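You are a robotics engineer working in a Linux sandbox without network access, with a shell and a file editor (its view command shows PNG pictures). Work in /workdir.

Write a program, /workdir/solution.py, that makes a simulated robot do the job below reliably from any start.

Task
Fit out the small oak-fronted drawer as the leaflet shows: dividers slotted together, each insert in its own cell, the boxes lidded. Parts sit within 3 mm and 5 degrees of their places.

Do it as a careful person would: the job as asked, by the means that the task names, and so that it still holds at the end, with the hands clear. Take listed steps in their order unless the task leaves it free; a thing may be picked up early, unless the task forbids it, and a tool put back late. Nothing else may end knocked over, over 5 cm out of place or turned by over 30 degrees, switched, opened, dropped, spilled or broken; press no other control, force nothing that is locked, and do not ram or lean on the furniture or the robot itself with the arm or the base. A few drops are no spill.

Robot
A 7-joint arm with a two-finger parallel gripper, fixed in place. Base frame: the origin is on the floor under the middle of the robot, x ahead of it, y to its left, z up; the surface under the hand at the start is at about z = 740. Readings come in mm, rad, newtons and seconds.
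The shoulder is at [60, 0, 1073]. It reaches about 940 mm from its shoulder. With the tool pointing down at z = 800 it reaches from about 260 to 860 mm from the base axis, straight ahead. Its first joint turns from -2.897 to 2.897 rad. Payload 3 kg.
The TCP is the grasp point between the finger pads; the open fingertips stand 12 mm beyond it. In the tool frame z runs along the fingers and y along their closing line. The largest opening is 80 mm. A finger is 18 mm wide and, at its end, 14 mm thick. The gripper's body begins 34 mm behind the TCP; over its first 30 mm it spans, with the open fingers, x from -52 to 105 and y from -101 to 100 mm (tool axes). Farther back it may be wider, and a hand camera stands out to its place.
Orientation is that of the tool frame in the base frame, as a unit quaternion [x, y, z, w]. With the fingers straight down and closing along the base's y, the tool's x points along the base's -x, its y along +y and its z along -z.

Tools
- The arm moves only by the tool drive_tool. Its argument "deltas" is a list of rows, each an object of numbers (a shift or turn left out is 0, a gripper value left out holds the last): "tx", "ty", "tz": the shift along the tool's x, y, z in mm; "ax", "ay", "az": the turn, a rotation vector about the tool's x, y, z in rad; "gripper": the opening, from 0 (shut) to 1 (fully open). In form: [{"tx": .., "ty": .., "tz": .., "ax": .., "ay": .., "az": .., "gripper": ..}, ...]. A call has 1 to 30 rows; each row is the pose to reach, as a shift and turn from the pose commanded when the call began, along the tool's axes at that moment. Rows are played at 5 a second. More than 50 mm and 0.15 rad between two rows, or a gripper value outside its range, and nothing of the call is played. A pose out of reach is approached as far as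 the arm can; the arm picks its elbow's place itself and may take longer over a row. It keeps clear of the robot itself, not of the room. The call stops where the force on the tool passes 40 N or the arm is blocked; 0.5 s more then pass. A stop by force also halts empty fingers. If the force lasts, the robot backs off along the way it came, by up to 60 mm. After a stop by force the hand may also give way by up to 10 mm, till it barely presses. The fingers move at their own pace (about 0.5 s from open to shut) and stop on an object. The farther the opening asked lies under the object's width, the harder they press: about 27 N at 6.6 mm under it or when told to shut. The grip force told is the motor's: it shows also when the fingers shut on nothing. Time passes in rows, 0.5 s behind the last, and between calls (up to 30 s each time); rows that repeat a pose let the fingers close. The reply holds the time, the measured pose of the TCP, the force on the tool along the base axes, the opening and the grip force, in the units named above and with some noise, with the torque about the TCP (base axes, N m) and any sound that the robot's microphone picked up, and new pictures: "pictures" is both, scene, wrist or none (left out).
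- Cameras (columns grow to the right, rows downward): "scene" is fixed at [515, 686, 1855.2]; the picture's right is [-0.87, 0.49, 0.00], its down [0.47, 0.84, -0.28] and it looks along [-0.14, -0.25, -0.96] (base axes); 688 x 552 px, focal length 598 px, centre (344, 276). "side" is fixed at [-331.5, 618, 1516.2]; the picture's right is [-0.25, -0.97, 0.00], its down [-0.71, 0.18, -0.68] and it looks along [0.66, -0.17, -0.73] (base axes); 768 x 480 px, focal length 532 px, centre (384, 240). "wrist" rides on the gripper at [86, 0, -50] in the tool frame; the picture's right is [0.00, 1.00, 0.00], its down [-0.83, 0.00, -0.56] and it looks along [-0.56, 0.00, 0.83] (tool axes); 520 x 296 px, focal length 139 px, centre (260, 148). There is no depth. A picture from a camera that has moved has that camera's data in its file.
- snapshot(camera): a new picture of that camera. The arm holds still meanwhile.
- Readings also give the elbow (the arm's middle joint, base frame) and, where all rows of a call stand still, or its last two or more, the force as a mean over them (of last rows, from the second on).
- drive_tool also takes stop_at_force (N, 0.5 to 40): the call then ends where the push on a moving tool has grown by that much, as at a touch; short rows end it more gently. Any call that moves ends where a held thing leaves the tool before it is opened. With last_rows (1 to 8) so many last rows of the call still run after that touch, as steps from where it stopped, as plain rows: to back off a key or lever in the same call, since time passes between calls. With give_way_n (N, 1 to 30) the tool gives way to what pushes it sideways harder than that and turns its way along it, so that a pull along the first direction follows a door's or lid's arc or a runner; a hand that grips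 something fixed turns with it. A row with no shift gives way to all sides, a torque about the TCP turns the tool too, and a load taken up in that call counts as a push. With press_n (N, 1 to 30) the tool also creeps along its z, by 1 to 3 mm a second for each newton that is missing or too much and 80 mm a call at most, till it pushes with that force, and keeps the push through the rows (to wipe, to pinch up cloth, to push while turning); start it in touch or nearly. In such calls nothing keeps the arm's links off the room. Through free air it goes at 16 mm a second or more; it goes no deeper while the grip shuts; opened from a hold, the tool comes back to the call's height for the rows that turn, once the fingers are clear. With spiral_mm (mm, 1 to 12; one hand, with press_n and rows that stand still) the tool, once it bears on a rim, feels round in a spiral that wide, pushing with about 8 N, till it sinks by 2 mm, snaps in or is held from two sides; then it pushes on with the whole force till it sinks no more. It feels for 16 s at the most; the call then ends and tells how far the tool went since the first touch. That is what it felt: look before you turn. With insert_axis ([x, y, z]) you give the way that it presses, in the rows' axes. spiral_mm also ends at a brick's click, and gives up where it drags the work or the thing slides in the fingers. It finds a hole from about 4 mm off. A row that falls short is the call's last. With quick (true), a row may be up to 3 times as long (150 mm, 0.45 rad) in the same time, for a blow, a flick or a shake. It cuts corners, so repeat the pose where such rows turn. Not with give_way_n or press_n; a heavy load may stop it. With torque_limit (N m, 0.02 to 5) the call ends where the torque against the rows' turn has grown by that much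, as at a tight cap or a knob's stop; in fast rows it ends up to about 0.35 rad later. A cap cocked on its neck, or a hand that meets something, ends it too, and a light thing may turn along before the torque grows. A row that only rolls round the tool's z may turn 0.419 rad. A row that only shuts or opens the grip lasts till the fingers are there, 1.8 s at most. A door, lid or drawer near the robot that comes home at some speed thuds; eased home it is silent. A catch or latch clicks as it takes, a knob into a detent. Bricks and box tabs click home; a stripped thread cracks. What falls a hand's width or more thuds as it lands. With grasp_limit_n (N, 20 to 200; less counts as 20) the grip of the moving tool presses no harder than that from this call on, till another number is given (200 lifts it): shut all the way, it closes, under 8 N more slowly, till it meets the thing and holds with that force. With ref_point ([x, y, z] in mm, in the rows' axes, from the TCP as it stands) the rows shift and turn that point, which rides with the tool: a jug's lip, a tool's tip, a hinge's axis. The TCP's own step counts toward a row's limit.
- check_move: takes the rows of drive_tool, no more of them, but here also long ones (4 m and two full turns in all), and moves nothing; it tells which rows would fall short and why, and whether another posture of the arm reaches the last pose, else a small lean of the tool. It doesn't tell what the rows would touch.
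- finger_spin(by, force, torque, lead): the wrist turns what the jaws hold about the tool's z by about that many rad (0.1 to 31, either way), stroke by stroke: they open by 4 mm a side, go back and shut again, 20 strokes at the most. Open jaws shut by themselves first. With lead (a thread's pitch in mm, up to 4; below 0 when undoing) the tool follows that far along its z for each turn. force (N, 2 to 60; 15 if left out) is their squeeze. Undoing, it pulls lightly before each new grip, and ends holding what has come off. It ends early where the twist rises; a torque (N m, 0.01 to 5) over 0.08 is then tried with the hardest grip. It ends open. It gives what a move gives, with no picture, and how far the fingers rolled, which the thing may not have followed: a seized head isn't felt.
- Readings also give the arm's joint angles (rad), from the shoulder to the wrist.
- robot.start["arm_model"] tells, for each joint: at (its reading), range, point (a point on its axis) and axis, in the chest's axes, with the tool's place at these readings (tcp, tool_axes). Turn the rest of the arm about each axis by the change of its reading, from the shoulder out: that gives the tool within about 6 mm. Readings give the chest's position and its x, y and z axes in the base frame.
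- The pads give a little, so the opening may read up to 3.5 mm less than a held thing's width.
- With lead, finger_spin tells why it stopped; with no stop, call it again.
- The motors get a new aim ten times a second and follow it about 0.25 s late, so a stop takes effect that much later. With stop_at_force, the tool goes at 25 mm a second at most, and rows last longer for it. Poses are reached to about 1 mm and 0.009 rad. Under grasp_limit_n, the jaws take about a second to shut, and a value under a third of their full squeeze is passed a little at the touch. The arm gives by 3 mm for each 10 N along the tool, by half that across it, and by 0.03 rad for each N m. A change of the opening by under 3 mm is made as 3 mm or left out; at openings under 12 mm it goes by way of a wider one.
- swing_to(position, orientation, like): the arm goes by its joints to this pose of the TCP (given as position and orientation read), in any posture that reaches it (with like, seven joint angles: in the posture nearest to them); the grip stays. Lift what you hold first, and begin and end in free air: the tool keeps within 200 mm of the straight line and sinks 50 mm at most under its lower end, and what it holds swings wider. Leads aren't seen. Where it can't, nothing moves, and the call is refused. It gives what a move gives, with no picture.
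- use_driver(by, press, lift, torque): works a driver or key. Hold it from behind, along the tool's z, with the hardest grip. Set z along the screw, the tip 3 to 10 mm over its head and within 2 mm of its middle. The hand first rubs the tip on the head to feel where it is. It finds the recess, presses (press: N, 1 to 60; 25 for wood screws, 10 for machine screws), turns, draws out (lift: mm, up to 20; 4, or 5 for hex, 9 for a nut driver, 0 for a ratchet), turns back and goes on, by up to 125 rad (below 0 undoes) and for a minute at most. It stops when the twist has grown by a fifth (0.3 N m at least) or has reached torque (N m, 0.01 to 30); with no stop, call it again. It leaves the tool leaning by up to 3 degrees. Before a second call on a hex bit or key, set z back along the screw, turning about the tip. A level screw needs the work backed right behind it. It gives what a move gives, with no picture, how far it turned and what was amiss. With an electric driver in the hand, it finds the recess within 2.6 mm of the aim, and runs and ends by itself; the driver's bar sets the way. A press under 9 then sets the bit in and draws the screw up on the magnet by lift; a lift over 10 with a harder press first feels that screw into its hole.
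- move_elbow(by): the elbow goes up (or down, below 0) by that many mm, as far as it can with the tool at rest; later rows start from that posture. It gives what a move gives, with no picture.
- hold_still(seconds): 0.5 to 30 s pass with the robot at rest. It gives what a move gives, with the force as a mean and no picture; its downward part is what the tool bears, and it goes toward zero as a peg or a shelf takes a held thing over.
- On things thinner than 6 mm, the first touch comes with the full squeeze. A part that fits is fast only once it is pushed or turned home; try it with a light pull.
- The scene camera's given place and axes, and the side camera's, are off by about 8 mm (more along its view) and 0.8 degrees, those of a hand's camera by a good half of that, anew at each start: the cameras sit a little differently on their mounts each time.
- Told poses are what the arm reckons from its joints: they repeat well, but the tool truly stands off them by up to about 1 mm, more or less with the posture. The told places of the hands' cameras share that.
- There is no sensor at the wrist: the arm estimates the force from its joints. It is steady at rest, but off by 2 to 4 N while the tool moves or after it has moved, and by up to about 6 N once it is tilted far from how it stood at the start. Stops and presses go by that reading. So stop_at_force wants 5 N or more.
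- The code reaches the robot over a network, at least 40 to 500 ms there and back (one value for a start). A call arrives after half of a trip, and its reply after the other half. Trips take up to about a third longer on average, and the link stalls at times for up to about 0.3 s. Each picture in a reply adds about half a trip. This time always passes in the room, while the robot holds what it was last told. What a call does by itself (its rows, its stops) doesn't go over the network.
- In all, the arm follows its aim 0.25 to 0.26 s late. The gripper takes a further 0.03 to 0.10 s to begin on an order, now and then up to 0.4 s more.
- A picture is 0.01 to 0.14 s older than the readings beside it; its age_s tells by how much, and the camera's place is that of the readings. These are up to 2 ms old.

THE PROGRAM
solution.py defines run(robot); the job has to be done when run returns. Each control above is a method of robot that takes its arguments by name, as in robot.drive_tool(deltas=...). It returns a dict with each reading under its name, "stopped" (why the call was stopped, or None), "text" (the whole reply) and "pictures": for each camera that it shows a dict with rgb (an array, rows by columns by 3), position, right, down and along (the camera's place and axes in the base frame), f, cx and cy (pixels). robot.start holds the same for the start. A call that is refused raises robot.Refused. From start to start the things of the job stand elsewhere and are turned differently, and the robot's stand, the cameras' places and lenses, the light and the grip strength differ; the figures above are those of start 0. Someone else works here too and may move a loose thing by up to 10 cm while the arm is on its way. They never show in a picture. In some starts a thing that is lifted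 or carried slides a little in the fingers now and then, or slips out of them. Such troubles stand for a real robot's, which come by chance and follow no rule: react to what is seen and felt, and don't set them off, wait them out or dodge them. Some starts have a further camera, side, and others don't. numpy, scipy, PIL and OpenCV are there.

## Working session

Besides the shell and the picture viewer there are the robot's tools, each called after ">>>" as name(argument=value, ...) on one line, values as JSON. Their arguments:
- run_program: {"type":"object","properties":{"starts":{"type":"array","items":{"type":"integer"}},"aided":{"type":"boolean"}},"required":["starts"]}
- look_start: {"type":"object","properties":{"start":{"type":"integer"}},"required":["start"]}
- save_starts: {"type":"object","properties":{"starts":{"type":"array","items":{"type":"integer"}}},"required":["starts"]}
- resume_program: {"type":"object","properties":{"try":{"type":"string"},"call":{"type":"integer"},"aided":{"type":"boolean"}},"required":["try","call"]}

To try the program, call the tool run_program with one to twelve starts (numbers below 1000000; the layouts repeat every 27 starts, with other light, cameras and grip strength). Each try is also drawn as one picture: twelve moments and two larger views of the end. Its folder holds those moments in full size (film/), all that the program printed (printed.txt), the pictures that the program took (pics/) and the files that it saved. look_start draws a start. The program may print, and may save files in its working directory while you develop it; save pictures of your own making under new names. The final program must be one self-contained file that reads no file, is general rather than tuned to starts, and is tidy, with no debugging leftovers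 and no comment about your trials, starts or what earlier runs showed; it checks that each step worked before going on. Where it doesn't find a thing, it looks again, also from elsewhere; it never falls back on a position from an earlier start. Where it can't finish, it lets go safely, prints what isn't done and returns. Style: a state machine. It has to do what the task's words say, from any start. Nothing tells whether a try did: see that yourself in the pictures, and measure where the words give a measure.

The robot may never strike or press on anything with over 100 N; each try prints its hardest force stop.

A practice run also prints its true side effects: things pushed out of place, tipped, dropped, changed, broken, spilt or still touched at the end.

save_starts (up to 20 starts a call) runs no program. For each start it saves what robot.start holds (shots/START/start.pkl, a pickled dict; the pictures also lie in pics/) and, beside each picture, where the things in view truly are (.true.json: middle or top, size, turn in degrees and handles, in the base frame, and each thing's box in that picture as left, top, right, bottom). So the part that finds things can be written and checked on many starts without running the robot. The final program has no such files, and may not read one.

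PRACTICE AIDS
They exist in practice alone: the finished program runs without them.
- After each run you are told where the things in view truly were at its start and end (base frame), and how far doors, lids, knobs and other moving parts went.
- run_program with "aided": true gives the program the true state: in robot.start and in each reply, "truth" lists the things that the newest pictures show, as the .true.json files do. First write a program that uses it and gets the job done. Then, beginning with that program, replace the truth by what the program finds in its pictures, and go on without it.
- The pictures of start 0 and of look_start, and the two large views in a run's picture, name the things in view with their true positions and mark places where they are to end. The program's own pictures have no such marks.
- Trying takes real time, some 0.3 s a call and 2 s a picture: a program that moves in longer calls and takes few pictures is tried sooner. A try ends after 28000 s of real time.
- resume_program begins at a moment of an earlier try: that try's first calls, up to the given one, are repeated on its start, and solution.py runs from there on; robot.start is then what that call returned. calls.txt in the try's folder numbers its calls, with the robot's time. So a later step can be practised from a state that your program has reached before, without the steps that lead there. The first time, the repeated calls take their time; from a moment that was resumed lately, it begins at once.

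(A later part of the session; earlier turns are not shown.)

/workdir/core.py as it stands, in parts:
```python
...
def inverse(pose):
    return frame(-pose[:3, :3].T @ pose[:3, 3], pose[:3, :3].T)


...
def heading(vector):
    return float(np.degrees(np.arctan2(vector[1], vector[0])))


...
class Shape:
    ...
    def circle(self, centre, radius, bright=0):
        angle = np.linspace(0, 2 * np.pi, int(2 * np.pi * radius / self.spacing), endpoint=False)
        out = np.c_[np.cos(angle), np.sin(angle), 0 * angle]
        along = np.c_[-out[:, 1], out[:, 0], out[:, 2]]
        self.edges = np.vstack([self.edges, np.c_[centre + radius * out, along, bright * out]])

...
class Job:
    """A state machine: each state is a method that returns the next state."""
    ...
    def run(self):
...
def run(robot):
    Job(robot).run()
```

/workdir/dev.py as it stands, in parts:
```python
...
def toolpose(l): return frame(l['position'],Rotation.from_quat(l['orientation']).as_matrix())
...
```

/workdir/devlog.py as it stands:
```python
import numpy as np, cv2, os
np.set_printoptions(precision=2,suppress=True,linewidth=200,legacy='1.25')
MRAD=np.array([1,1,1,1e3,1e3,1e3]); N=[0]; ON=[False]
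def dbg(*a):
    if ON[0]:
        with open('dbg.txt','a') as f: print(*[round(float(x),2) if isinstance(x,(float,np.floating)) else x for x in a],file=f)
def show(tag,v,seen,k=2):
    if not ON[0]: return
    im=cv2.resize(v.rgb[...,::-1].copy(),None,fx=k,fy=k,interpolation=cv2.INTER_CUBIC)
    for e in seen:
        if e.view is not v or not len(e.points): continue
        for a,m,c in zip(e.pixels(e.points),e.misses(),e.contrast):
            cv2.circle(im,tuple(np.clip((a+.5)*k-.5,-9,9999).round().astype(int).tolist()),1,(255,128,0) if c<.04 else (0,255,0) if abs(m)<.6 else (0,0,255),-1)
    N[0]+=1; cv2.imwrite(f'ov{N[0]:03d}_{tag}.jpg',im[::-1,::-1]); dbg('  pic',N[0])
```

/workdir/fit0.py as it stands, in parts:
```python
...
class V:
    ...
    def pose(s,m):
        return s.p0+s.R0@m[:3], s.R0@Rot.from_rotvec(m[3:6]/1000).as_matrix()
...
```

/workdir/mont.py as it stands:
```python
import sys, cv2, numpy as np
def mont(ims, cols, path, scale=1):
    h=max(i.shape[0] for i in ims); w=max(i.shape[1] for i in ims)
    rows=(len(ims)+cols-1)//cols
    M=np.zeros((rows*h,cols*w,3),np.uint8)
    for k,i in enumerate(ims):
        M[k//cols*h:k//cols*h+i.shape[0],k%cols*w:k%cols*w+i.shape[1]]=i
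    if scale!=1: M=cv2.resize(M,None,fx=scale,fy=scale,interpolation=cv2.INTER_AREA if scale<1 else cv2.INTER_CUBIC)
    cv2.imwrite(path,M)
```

```bash
cd /workdir && cat > an6.py <<'E'
from dev import *
import glob
def load(d):
    L=pickle.load(open(d+'/log.pkl','rb')); return [(n,k,{x:y for x,y in r.items() if x!='pictures'}) for n,k,r in L]
def comb(x,lo,hi,name):
    st=np.exp(np.linspace(np.log(lo),np.log(hi),60000)); 
    out=[]
    for c in range(x.shape[1]):
        u=np.unique(np.round(x[:,c]/lo*2))*lo/2 if 0 else x[:,c]
        s=np.abs(np.exp(2j*np.pi*u[None]/st[:,None]).mean(1)); i=s.argmax(); out.append(f'{st[i]:.5f}:{s[i]:.2f}')
    print(name,out)
for d in ('runs/014_start1','runs/015_start14'):
    L=load(d); R=[r for n,k,r in L if n=='drive_tool' and not r['stopped']]
    T=np.array([toolpose(r) for r in R]); S=toolpose(L[0][2]); q=np.array([r['joint angles'] for r in R])
    comb(T[:,:3,3],.4,3,'pos'); 
    for b in (103.4,107,207,210.4): comb(T[:,:3,3]-b*T[:,:3,2],.4,3,f'pos-{b}')
    rot=Rotation.from_matrix(T[:,:3,:3]); 
    comb(rot.as_euler('xyz'),.005,.02,'euler'); comb(rot.as_rotvec(),.005,.02,'rotvec'); comb(rot.as_quat(),.0025,.01,'quat'); comb(q,.0012,.02,'q')
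    rel=Rotation.from_matrix(np.array([(inverse(S)@t)[:3,:3] for t in T])); comb(rel.as_rotvec(),.005,.02,'relrotvec'); comb(rel.as_euler('xyz'),.005,.02,'releuler')
    # wrist picture axes
    print()
E
python3 an6.py; python3 - <<'E'
import pickle
L=pickle.load(open('/workdir/runs/015_start7/log.pkl','rb'))
for i in range(66,77): print(i,L[i][2]['orientation'],L[i][2]['position'],L[i][2]['joint angles'])
E
```

```text
pos ['2.20382:0.21', '2.42525:0.26', '1.59295:0.18']
pos-103.4 ['2.13598:0.24', '2.86299:0.21', '1.59188:0.17']
pos-107 ['2.13520:0.23', '2.86405:0.20', '0.99177:0.18']
pos-207 ['0.96604:0.20', '1.89180:0.21', '1.59199:0.17']
pos-210.4 ['1.46349:0.19', '2.74797:0.19', '1.59124:0.16']
euler ['0.01999:0.79', '0.01983:0.50', '0.00853:0.35']
rotvec ['0.01082:0.33', '0.01443:0.29', '0.02000:0.34']
quat ['0.00960:0.57', '0.00997:0.40', '0.01000:0.59', '0.00980:0.45']
q ['0.00175:0.54', '0.00175:0.53', '0.00175:0.51', '0.00234:0.55', '0.00175:0.59', '0.00234:0.56', '0.00234:0.55']
relrotvec ['0.01963:0.43', '0.01973:0.38', '0.00854:0.32']
releuler ['0.02000:0.55', '0.01981:0.43', '0.00854:0.32']

pos ['1.03398:0.27', '2.47030:0.23', '0.56948:0.20']
pos-103.4 ['2.13656:0.23', '2.61376:0.23', '1.06980:0.19']
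pos-107 ['2.75564:0.23', '2.32118:0.23', '1.07177:0.20']
pos-207 ['2.46078:0.23', '0.82338:0.21', '1.06804:0.17']
pos-210.4 ['1.33609:0.24', '2.40086:0.25', '0.60330:0.19']
euler ['0.01999:0.83', '0.01973:0.52', '0.00895:0.34']
rotvec ['0.01668:0.32', '0.01824:0.41', '0.01245:0.27']
quat ['0.00822:0.52', '0.00426:0.46', '0.00905:0.41', '0.00976:0.53']
q ['0.00175:0.52', '0.00234:0.61', '0.00175:0.54', '0.00234:0.55', '0.00234:0.49', '0.00175:0.57', '0.00234:0.56']
relrotvec ['0.01722:0.36', '0.01860:0.44', '0.00944:0.47']
releuler ['0.02000:0.59', '0.01973:0.52', '0.00896:0.42']

66 [0.92, 0.391, 0.003, -0.001] [488.1, 466.5, 876.2] [0.333, 0.572, 0.532, 1.888, -0.405, 0.78, -2.857]
67 [0.922, 0.387, 0.0, -0.001] [487.7, 465.0, 848.8] [0.347, 0.625, 0.511, 1.883, -0.431, 0.744, -2.836]
68 [0.924, 0.383, -0.001, -0.005] [487.7, 465.6, 850.0] [0.342, 0.623, 0.515, 1.887, -0.424, 0.738, -2.833]
69 [0.923, 0.386, 0.003, -0.002] [487.9, 465.3, 849.6] [0.347, 0.621, 0.51, 1.888, -0.433, 0.737, -2.831]
70 [0.923, 0.386, 0.003, -0.002] [487.9, 465.4, 849.6] [0.347, 0.621, 0.51, 1.888, -0.433, 0.737, -2.831]
71 [0.924, 0.382, 0.003, -0.002] [486.9, 465.2, 849.4] [0.347, 0.62, 0.51, 1.892, -0.433, 0.735, -2.822]
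72 [0.924, 0.382, -0.001, -0.007] [488.2, 465.2, 849.3] [0.339, 0.625, 0.517, 1.885, -0.421, 0.738, -2.834]
73 [0.923, 0.386, 0.003, -0.002] [487.2, 465.7, 849.8] [0.347, 0.62, 0.511, 1.89, -0.435, 0.737, -2.829]
74 [0.923, 0.386, 0.003, -0.002] [487.1, 465.7, 849.7] [0.347, 0.62, 0.511, 1.89, -0.435, 0.737, -2.829]
75 [0.924, 0.383, 0.0, -0.005] [487.8, 465.2, 849.0] [0.342, 0.623, 0.515, 1.887, -0.426, 0.737, -2.833]
76 [0.924, 0.383, 0.0, -0.006] [488.0, 465.2, 839.7] [0.347, 0.642, 0.506, 1.885, -0.44, 0.723, -2.824]
```

```bash
cd /workdir && cat > an7.py <<'E'
from dev import *
import glob
im=np.full((800,1600,3),255,np.uint8)
for j,d in enumerate(('runs/014_start1','runs/015_start14','runs/015_start12','runs/015_start5')):
    L=pickle.load(open(d+'/log.pkl','rb')); R=[r for n,k,r in L if n=='drive_tool' and not r['stopped']]
    T=np.array([toolpose(r) for r in R]); T=T[T[:,2,2]<-.9995]
    for t in T:
        y=heading(t[:3,1]); col=cv2.cvtColor(np.uint8([[[y%360/2,255,200]]]),cv2.COLOR_HSV2BGR)[0,0].tolist()
        jit=np.random.randn(2)*1.5
        cv2.circle(im,(int(200+400*j+t[0,2]*1e4+jit[0]),int(200+t[1,2]*1e4+jit[1])),2,col,-1)
        cv2.circle(im,(int(200+400*j+t[2,0]*1e4+jit[0]),int(600+t[2,1]*1e4+jit[1])),2,col,-1)
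cv2.imwrite('v/lat.png',im)
print(L[10][2]['pictures'].get('wrist',{}).get('along'),[ (r['pictures']['wrist']['position'],r['pictures']['wrist']['along']) for n,k,r in L if 'wrist' in r['pictures']][3])
E
python3 an7.py
```

```text
[ 0.15  0.05 -0.99] (array([268.7, 437.9, 952.6]), array([ 0.09,  0.37, -0.93]))
```

View /workdir/v/lat.png

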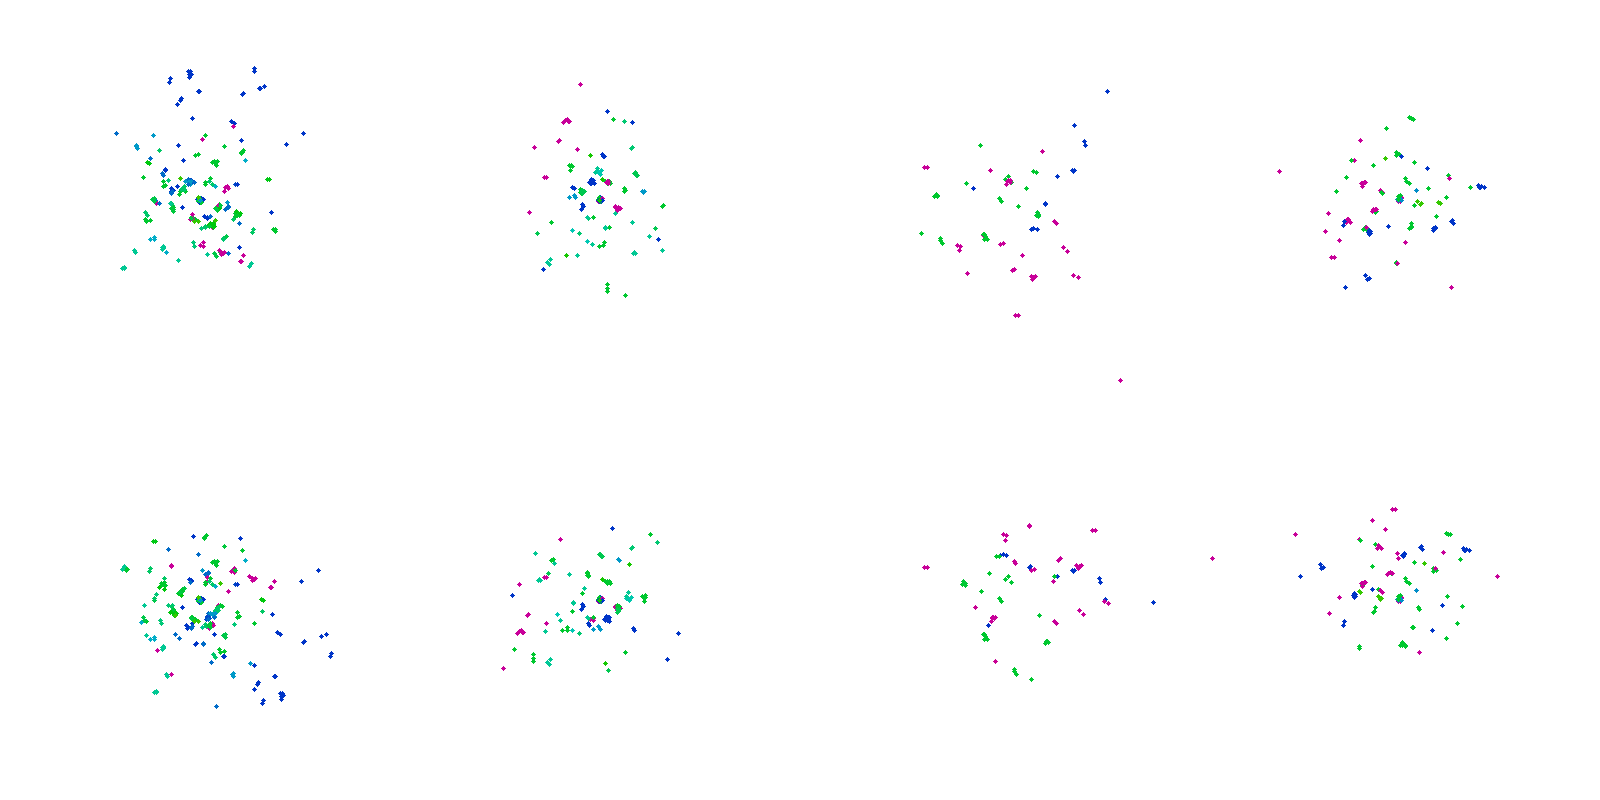

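```bash
cd /workdir && for s in 7 9; do tail -22 runs/015_start$s/dbg.txt | grep "pic\|STATE\|sight" | tr '\n' ';' | cut -c1-600; echo; ls runs/015_start$s/ov* | tail -6; done; python3 - <<'E'
from mont import *
import glob
ims=[]
for s in (7,9):
    f=sorted(glob.glob(f'/workdir/runs/015_start{s}/ov*'))
    ims+=[cv2.imread(x)[:, 220:820] for x in (f[-4],f[-3],f[-2])]
mont(ims,3,'/workdir/v/a.png')
E
```

```text
  pic 16;sight 0.62 [-0.81 -1.31 -0.94 -2.68  4.17  1.87];  pic 17;STATE insert 182.7 call 75;STATE align 189.4 call 80;  pic 18;sight 0.64 [-0.67 -0.71 -0.66 -2.63  3.14  2.92];  pic 19;STATE finish 189.4 call 80;

runs/015_start7/ov014_hand.jpg
runs/015_start7/ov015_sight.jpg
runs/015_start7/ov016_hand.jpg
runs/015_start7/ov017_sight.jpg
runs/015_start7/ov018_hand.jpg
runs/015_start7/ov019_sight.jpg
  pic 16;sight 0.7 [-0.86 -0.27 -0.76 -0.78  5.09  1.87];  pic 17;STATE insert 187.1 call 65;STATE align 195.1 call 70;  pic 18;sight 0.7 [-0.93 -0.42 -0.77 -1.6   5.08  1.57];  pic 19;STATE finish 195.1 call 70;

runs/015_start9/ov014_hand.jpg
runs/015_start9/ov015_sight.jpg
runs/015_start9/ov016_hand.jpg
runs/015_start9/ov017_sight.jpg
runs/015_start9/ov018_hand.jpg
runs/015_start9/ov019_sight.jpg
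```

View /workdir/v/a.png

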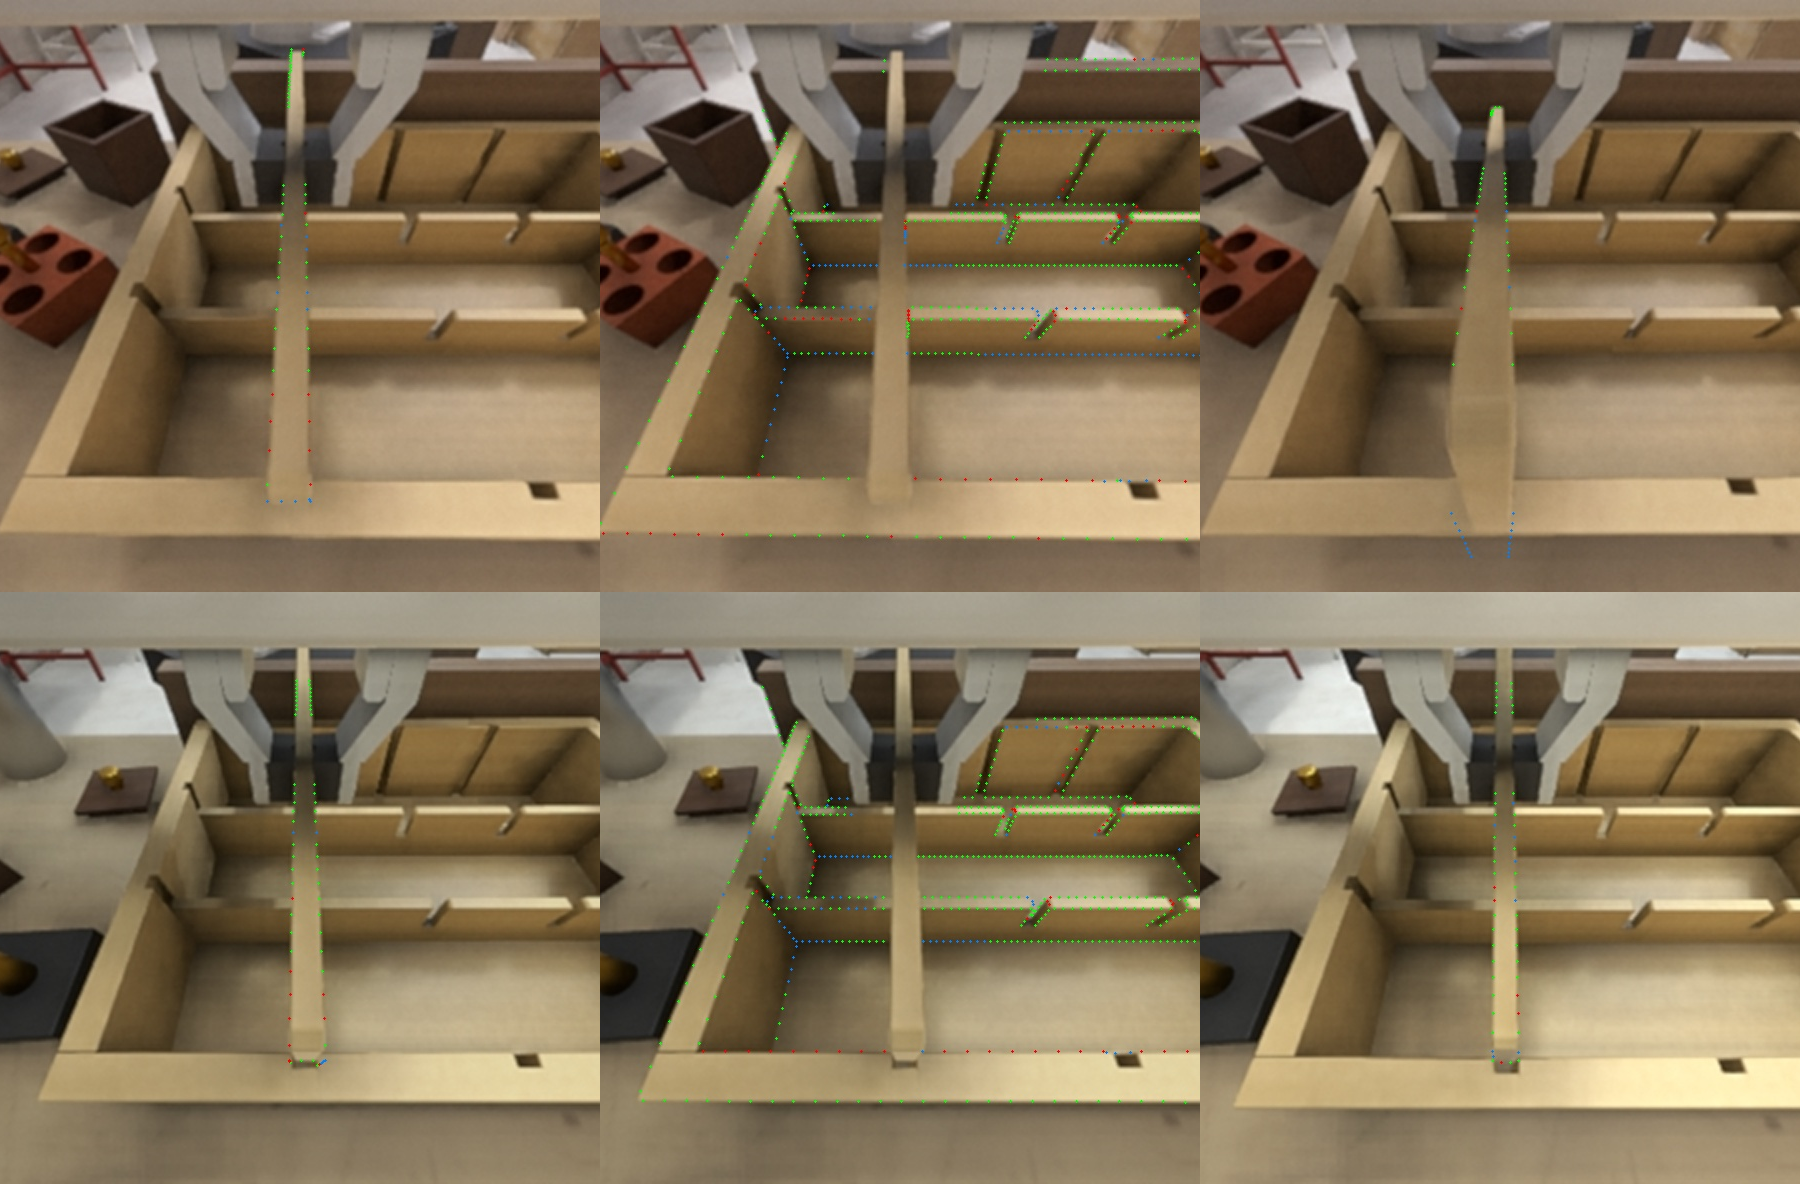

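```bash
cd /workdir && python3 - <<'E'
from dev import *
ims=[]
for s,calls in ((7,(66,67,80)),(9,(60,61,70))):
    L=pickle.load(open(f'runs/015_start{s}/log.pkl','rb'))
    idx=[i for i,l in enumerate(L) if 'wrist' in l[2]['pictures']][-4:]
    print(idx,L[idx[0]][2]['pictures']['wrist']['f'],L[idx[0]][2]['pictures']['wrist']['cx'],L[idx[0]][2]['pictures']['wrist']['cy'])
    for i in idx:
        im=L[i][2]['pictures']['wrist']['rgb'][::-1,::-1,::-1]
        c=im[196:286,225:295].astype(np.float32); lo,hi=np.percentile(c,(1,99.5)); c=np.clip((c-lo)/(hi-lo)*255,0,255).astype(np.uint8)
        ims.append(cv2.resize(c,None,fx=6,fy=6,interpolation=cv2.INTER_CUBIC))
mont(ims,4,'v/a.png')
E
```

```text
[65, 66, 67, 80] 138.6 260.0 148.0
[60, 61, 62, 70] 138.6 260.0 148.0
```

View /workdir/v/a.png

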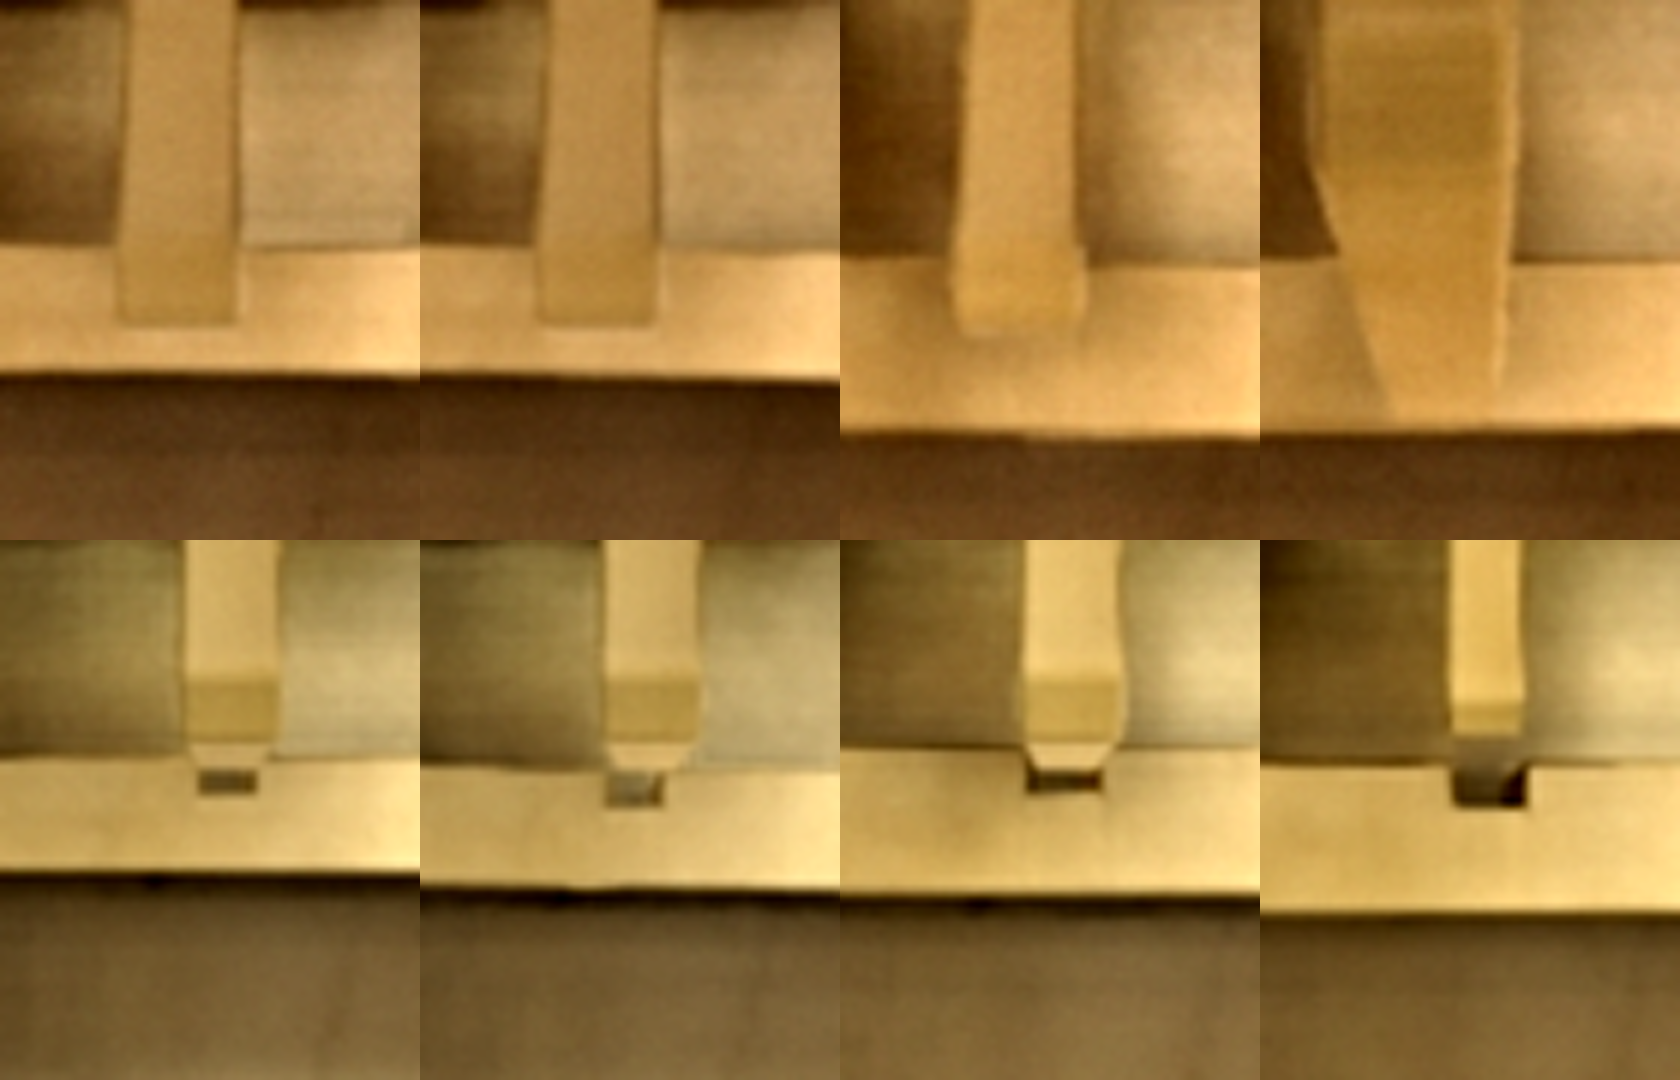

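```bash
cd /workdir && cp core.py core015.py && cat > replay.py <<'E'
"""replay a logged run with the code that made it, dumping the state at every sight()"""
import sys, pickle, importlib, copy, numpy as np
core=importlib.import_module(sys.argv[1])
class Refused(Exception): pass
class Fake:
    Refused=Refused
    def __init__(s,L): s.L=L; s.i=0; s.start=L[0][2]
    def __getattr__(s,n):
        def f(**k):
            s.i+=1
            if s.i>=len(s.L): raise KeyboardInterrupt
            assert s.L[s.i][0]==n,(s.i,n,s.L[s.i][0]); return s.L[s.i][2]
        return f
for d in sys.argv[2:]:
    L=pickle.load(open(d+'/log.pkl','rb')); r=Fake(L); out=[]
    class J(core.Job):
        def sight(s,free=()):
            v=core.Job.sight(s,free)
            out.append(dict(call=r.i,pic=s.arm.reply['pictures']['wrist'],pose=v.pose,mount=s.arm.mount,hic=v.hand_in_camera,gap=v.gap,held=s.held,slot=str(s.slot),
                 scene=[(b.kind,b.pose.copy(),b is s.part, b in s.placed) for b in s.scene],tool=s.arm.pose))
            return v
        def survey(s):
            if len(out)>60: raise KeyboardInterrupt
            return core.Job.survey(s)
    core.print=lambda *a:None
    try: J(r).run()
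    except (KeyboardInterrupt,ValueError,AssertionError) as e: pass
    pickle.dump(out,open(d+'/sights.pkl','wb')); print(d,r.i,len(L),len(out),flush=True)
E
export OMP_NUM_THREADS=1 OPENBLAS_NUM_THREADS=1
(python3 replay.py core015 runs/015_start{2,4,5,6,12} > r1.txt 2>&1 &  python3 replay.py core015 runs/015_start{7,9,11,14,17} runs/014_start1 > r2.txt 2>&1; wait); cat r1.txt r2.txt
```

```text
Traceback (most recent call last):
  File "/workdir/replay.py", line 26, in <module>
    try: J(r).run()
         ~~~~~~~~^^
  File "/workdir/core015.py", line 821, in run
    dbg("STATE", state.__name__, self.arm.reply["t"], "call", len(getattr(self.arm.robot, "log", [0])) - 1)  #DEV
                                                              ~~~^^^^^^^^^^^^^^^^^^^^^^^^^^^^^^^^^^^^^
TypeError: object of type 'function' has no len()
Traceback (most recent call last):
  File "/workdir/replay.py", line 26, in <module>
    try: J(r).run()
         ~~~~~~~~^^
  File "/workdir/core015.py", line 821, in run
    dbg("STATE", state.__name__, self.arm.reply["t"], "call", len(getattr(self.arm.robot, "log", [0])) - 1)  #DEV
                                                              ~~~^^^^^^^^^^^^^^^^^^^^^^^^^^^^^^^^^^^^^
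TypeError: object of type 'function' has no len()
```

```bash
cd /workdir && echo "== 5"; grep -v "^route\|^approach\|^STATE" runs/015_start5/dbg.txt | cut -c1-150 | tail -14 | head -12; echo "== 17";  grep -v "^route" runs/015_start17/dbg.txt | cut -c1-130 | awk '/short divider at \(-66/{f=1} f' | head -32; echo "== 14"; grep -v "^route\|^STATE\|^sight" runs/015_start14/dbg.txt | cut -c1-130 | awk '/plan lid/{f=1} f' | grep -v "^approach [bcs]" | head -64
```

```text
== 5
align [ 4.33  0.2  21.6   1.16  4.68  4.47]
in hand 0.74 [-0.06  0.02  0.03 -0.23 -0.6  -1.38] 0.73 [ 0.13 -0.01 -0.22 -0.16 -6.91 -0.32]
  pic 50
sight 0.75 [ 0.7  -0.44 -0.25 -0.67  2.23  2.58]
  pic 51
align [-0.11  0.01  0.57 -0.44 -3.49  5.44]
settle 1 0.17
lower 1.5 [0.9 1.7 2. ] stopped in row 15: the force on the tool changed by as much 
insert -0.5 [0.9 1.7 2. ] 57.1
sight 0.79 [ 0.42 -0.37 -0.06 -0.42  3.44  2.24]
  pic 52
release 0.41 [-4.09  0.45  2.23  0.   31.05 -0.5 ]
== 17
PRINT Cannot go on: the short divider at (-66, 0) would not go in
STATE finish 690.9 call 163
PRINT Not done: short divider at (-66, 0); box at (33, -66); box at (99, 0); box at (-33, 0); lid at (33, -66); lid at (99, 0); li
== 14
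plan lid at (33, -66) [345.13 211.3  740.  ] (38, 90, 0.0, 2.3183872306910436) tilt 0.0
approach lid 0.68 0.75 [ 0.28  0.59  0.    0.    0.   -0.  ]
approach lid 0.76 0.75 [ 0.22  0.76  0.    0.    0.   -0.  ]
approach lid 0.35 0.39 [ 0.02  0.55  0.    0.    0.   -0.02]
  pic 49
grasp 0.3 [-0.63  0.62  0.24  0.59 -1.2   7.58]
gap 14.8 [-1.   0.1  0.7] 41.7
in hand 0.27 [ 0.    0.1   0.11 -0.05 -0.06  2.36] 0.27 [  1.03   0.51  -0.84  -0.46 -47.75  15.95]
  pic 50
survey 5 [('lid', 0.81, array([476., 199.])), ('lid', 0.74, array([506.,  81.])), ('block', 0.68, array([649., 146.])), ('block', 
survey 8 [('lid', 0.81, array([476., 199.])), ('lid', 0.74, array([506.,  81.])), ('block', 0.68, array([649., 146.])), ('block', 
survey 11 [('lid', 0.81, array([476., 199.])), ('lid', 0.74, array([506.,  81.])), ('block', 0.68, array([649., 146.])), ('block',
plan lid at (33, -66) [505.51  81.13 740.  ] (38, 90, 0.0, 2.379331458743169) tilt 0.0
approach lid 0.68 0.75 [ 0.11  0.14  0.    0.    0.   -0.  ]
approach lid 0.49 0.62 [ 0.27 -2.5   0.    0.    0.    0.01]
  pic 51
grasp 0.38 [-0.56 -0.32  0.89 -4.35 -4.42  6.12]
gap 14.8 [-2.1 -0.4  1.5] 41.8
in hand 0.29 [ 0.28  0.09 -0.01  0.2  -0.07 12.07] 0.32 [   2.79   -0.39    0.51    0.36 -126.1   -19.01]
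  pic 52
survey 5 [('lid', 0.82, array([476., 199.])), ('block', 0.67, array([649., 146.])), ('block', 0.66, array([588., 222.])), ('stand'
survey 8 [('lid', 0.82, array([476., 199.])), ('block', 0.67, array([649., 146.])), ('block', 0.66, array([588., 222.])), ('stand'
survey 11 [('lid', 0.82, array([476., 199.])), ('block', 0.67, array([649., 146.])), ('block', 0.66, array([588., 222.])), ('stand
plan lid at (33, -66) [475.82 198.99 740.  ] (38, 90, 0.0, 2.6388866075069823) tilt 0.0
approach lid 0.69 0.75 [-0.05  0.38  0.    0.    0.    0.  ]
  pic 53
grasp 0.31 [-1.36  0.16  0.38  5.67  4.97  6.35]
gap 14.8 [-0.6  0.4  0.8] 42.5
in hand 0.39 [ 0.49  0.41  0.24  0.14 -0.66 -2.43] 0.4 [  2.15   0.17  -0.87  -0.05  15.3  -20.84]
  pic 54
  pic 55
align [ 2.89  0.08 24.56 -6.74  0.88 -5.32]
in hand 0.37 [-0.28 -0.33 -0.75  0.11 -0.28  6.63] 0.43 [ 0.79 -0.11 -2.18 -0.34 -1.8   7.5 ]
  pic 56
  pic 57
align [ 0.67  1.07 13.17 -3.43 -0.14  2.36]
!! call 209 stopped in row 3: the force on the tool passed its limit at 49 N (the readings are from after the stop); the commanded
in hand 0.49 [-0.02 -0.01 -0.05 -0.02 -0.43  0.94] 0.49 [-0.1   0.   -0.   -0.31 -7.24 -1.48]
  pic 58
  pic 59
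align [ 2.77  1.45 13.44  2.23  5.07  5.35]
in hand 0.42 [-0.04 -0.    0.06  0.02 -0.41 -0.16] 0.43 [-0.17 -0.    0.17 -0.31 -7.92 -3.03]
  pic 60
  pic 61
align [ 1.81  0.93 12.98 -5.77  6.8   0.41]
!! call 211 stopped in row 3: the force on the tool passed its limit at 53 N (the readings are from after the stop); the commanded
!! call 213 stopped in row 2: the force on the tool passed its limit at 58 N (the readings are from after the stop); the commanded
settle 1 3.19
lower 14.1 [-1.6 -1.4  6.2] stopped in row 2: the force on the tool changed by as much a
insert 12.1 [-1.6 -1.4  6.2] 14.4
in hand 0.42 [ 0.03  0.11 -0.04 -0.09 -0.58 -4.72] 0.42 [-0.07  0.06  0.05 -0.43 -9.51 -6.22]
  pic 62
  pic 63
align [  2.67   0.72  13.7   -8.6    4.8  -11.59]
in hand 0.44 [ 0.01 -0.06  0.    0.08 -0.23 -0.07] 0.44 [-0.   -0.1   0.02  0.03 -2.1   0.78]
  pic 64
  pic 65
align [ 2.24 -0.07 13.11 -6.42  1.7  -8.55]
!! call 217 stopped in row 3: the force on the tool passed its limit at 48 N (the readings are from after the stop); the commanded
in hand 0.41 [ 0.   -0.03  0.07  0.08 -0.04  1.63] 0.42 [-0.03 -0.03  0.11  0.12 -3.05  0.33]
  pic 66
  pic 67
align [ 2.21  0.02 13.32 -3.98  2.79 -1.4 ]
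in hand 0.46 [-0.02 -0.03 -0.01 -0.01 -0.12  2.94] 0.46 [-0.08  0.    0.05 -0.15 -3.89 -0.27]
```

```bash
cd /workdir && sed -i 's/    Refused=Refused/    Refused=Refused; log=[0]/' replay.py; export OMP_NUM_THREADS=1 OPENBLAS_NUM_THREADS=1
(python3 replay.py core015 runs/015_start{2,4,5,6,12} > r1.txt 2>&1 &  python3 replay.py core015 runs/015_start{7,9,11,14,17} > r2.txt 2>&1; wait); cat r1.txt r2.txt;  grep -v "^route" runs/015_start17/dbg.txt | cut -c1-250 | grep "^survey" | head -4 | sed 's/array//g;s/ divider//g'; python3 - <<'E'
from mont import *
ims=[cv2.imread(x) for x in ('runs/015_start14/ov049_grasp.jpg','runs/015_start14/ov050_hand.jpg','runs/015_start5/ov052_sight.jpg','runs/015_start5/ov050_hand.jpg')]
mont(ims,2,'v/a.png',0.85)
E
```

```text
runs/015_start2 78 79 11
runs/015_start4 173 174 20
runs/015_start5 174 175 26
runs/015_start6 116 116 17
runs/015_start12 198 199 23
runs/015_start7 82 82 9
runs/015_start9 72 72 9
runs/015_start11 86 86 9
runs/015_start14 238 239 33
runs/015_start17 164 165 12
survey 5 [('long', 0.82, ([127., 652.])), ('long', 0.69, ([ 37., 741.])), ('short', 0.76, ([ 97., 682.])), ('short', 0.65, ([ 67., 710.])), ('box', 0.68, ([530., 430.])), ('box', 0.64, ([3
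survey 8 [('long', 0.82, ([127., 652.])), ('long', 0.69, ([ 37., 741.])), ('short', 0.76, ([ 97., 682.])), ('short', 0.65, ([ 67., 710.])), ('box', 0.68, ([530., 430.])), ('box', 0.64, ([3
survey 11 [('long', 0.82, ([127., 652.])), ('long', 0.69, ([ 37., 741.])), ('short', 0.76, ([ 97., 682.])), ('short', 0.65, ([ 67., 710.])), ('box', 0.68, ([530., 430.])), ('box', 0.64, ([
survey 5 [('box', 0.67, ([530., 430.])), ('box', 0.64, ([658., 278.])), ('box', 0.62, ([350., 245.])), ('lid', 0.86, ([590., 337.])), ('lid', 0.81, ([131., 409.])), ('lid', 0.7, ([508., 222.])), ('block', 0.79, ([63
```

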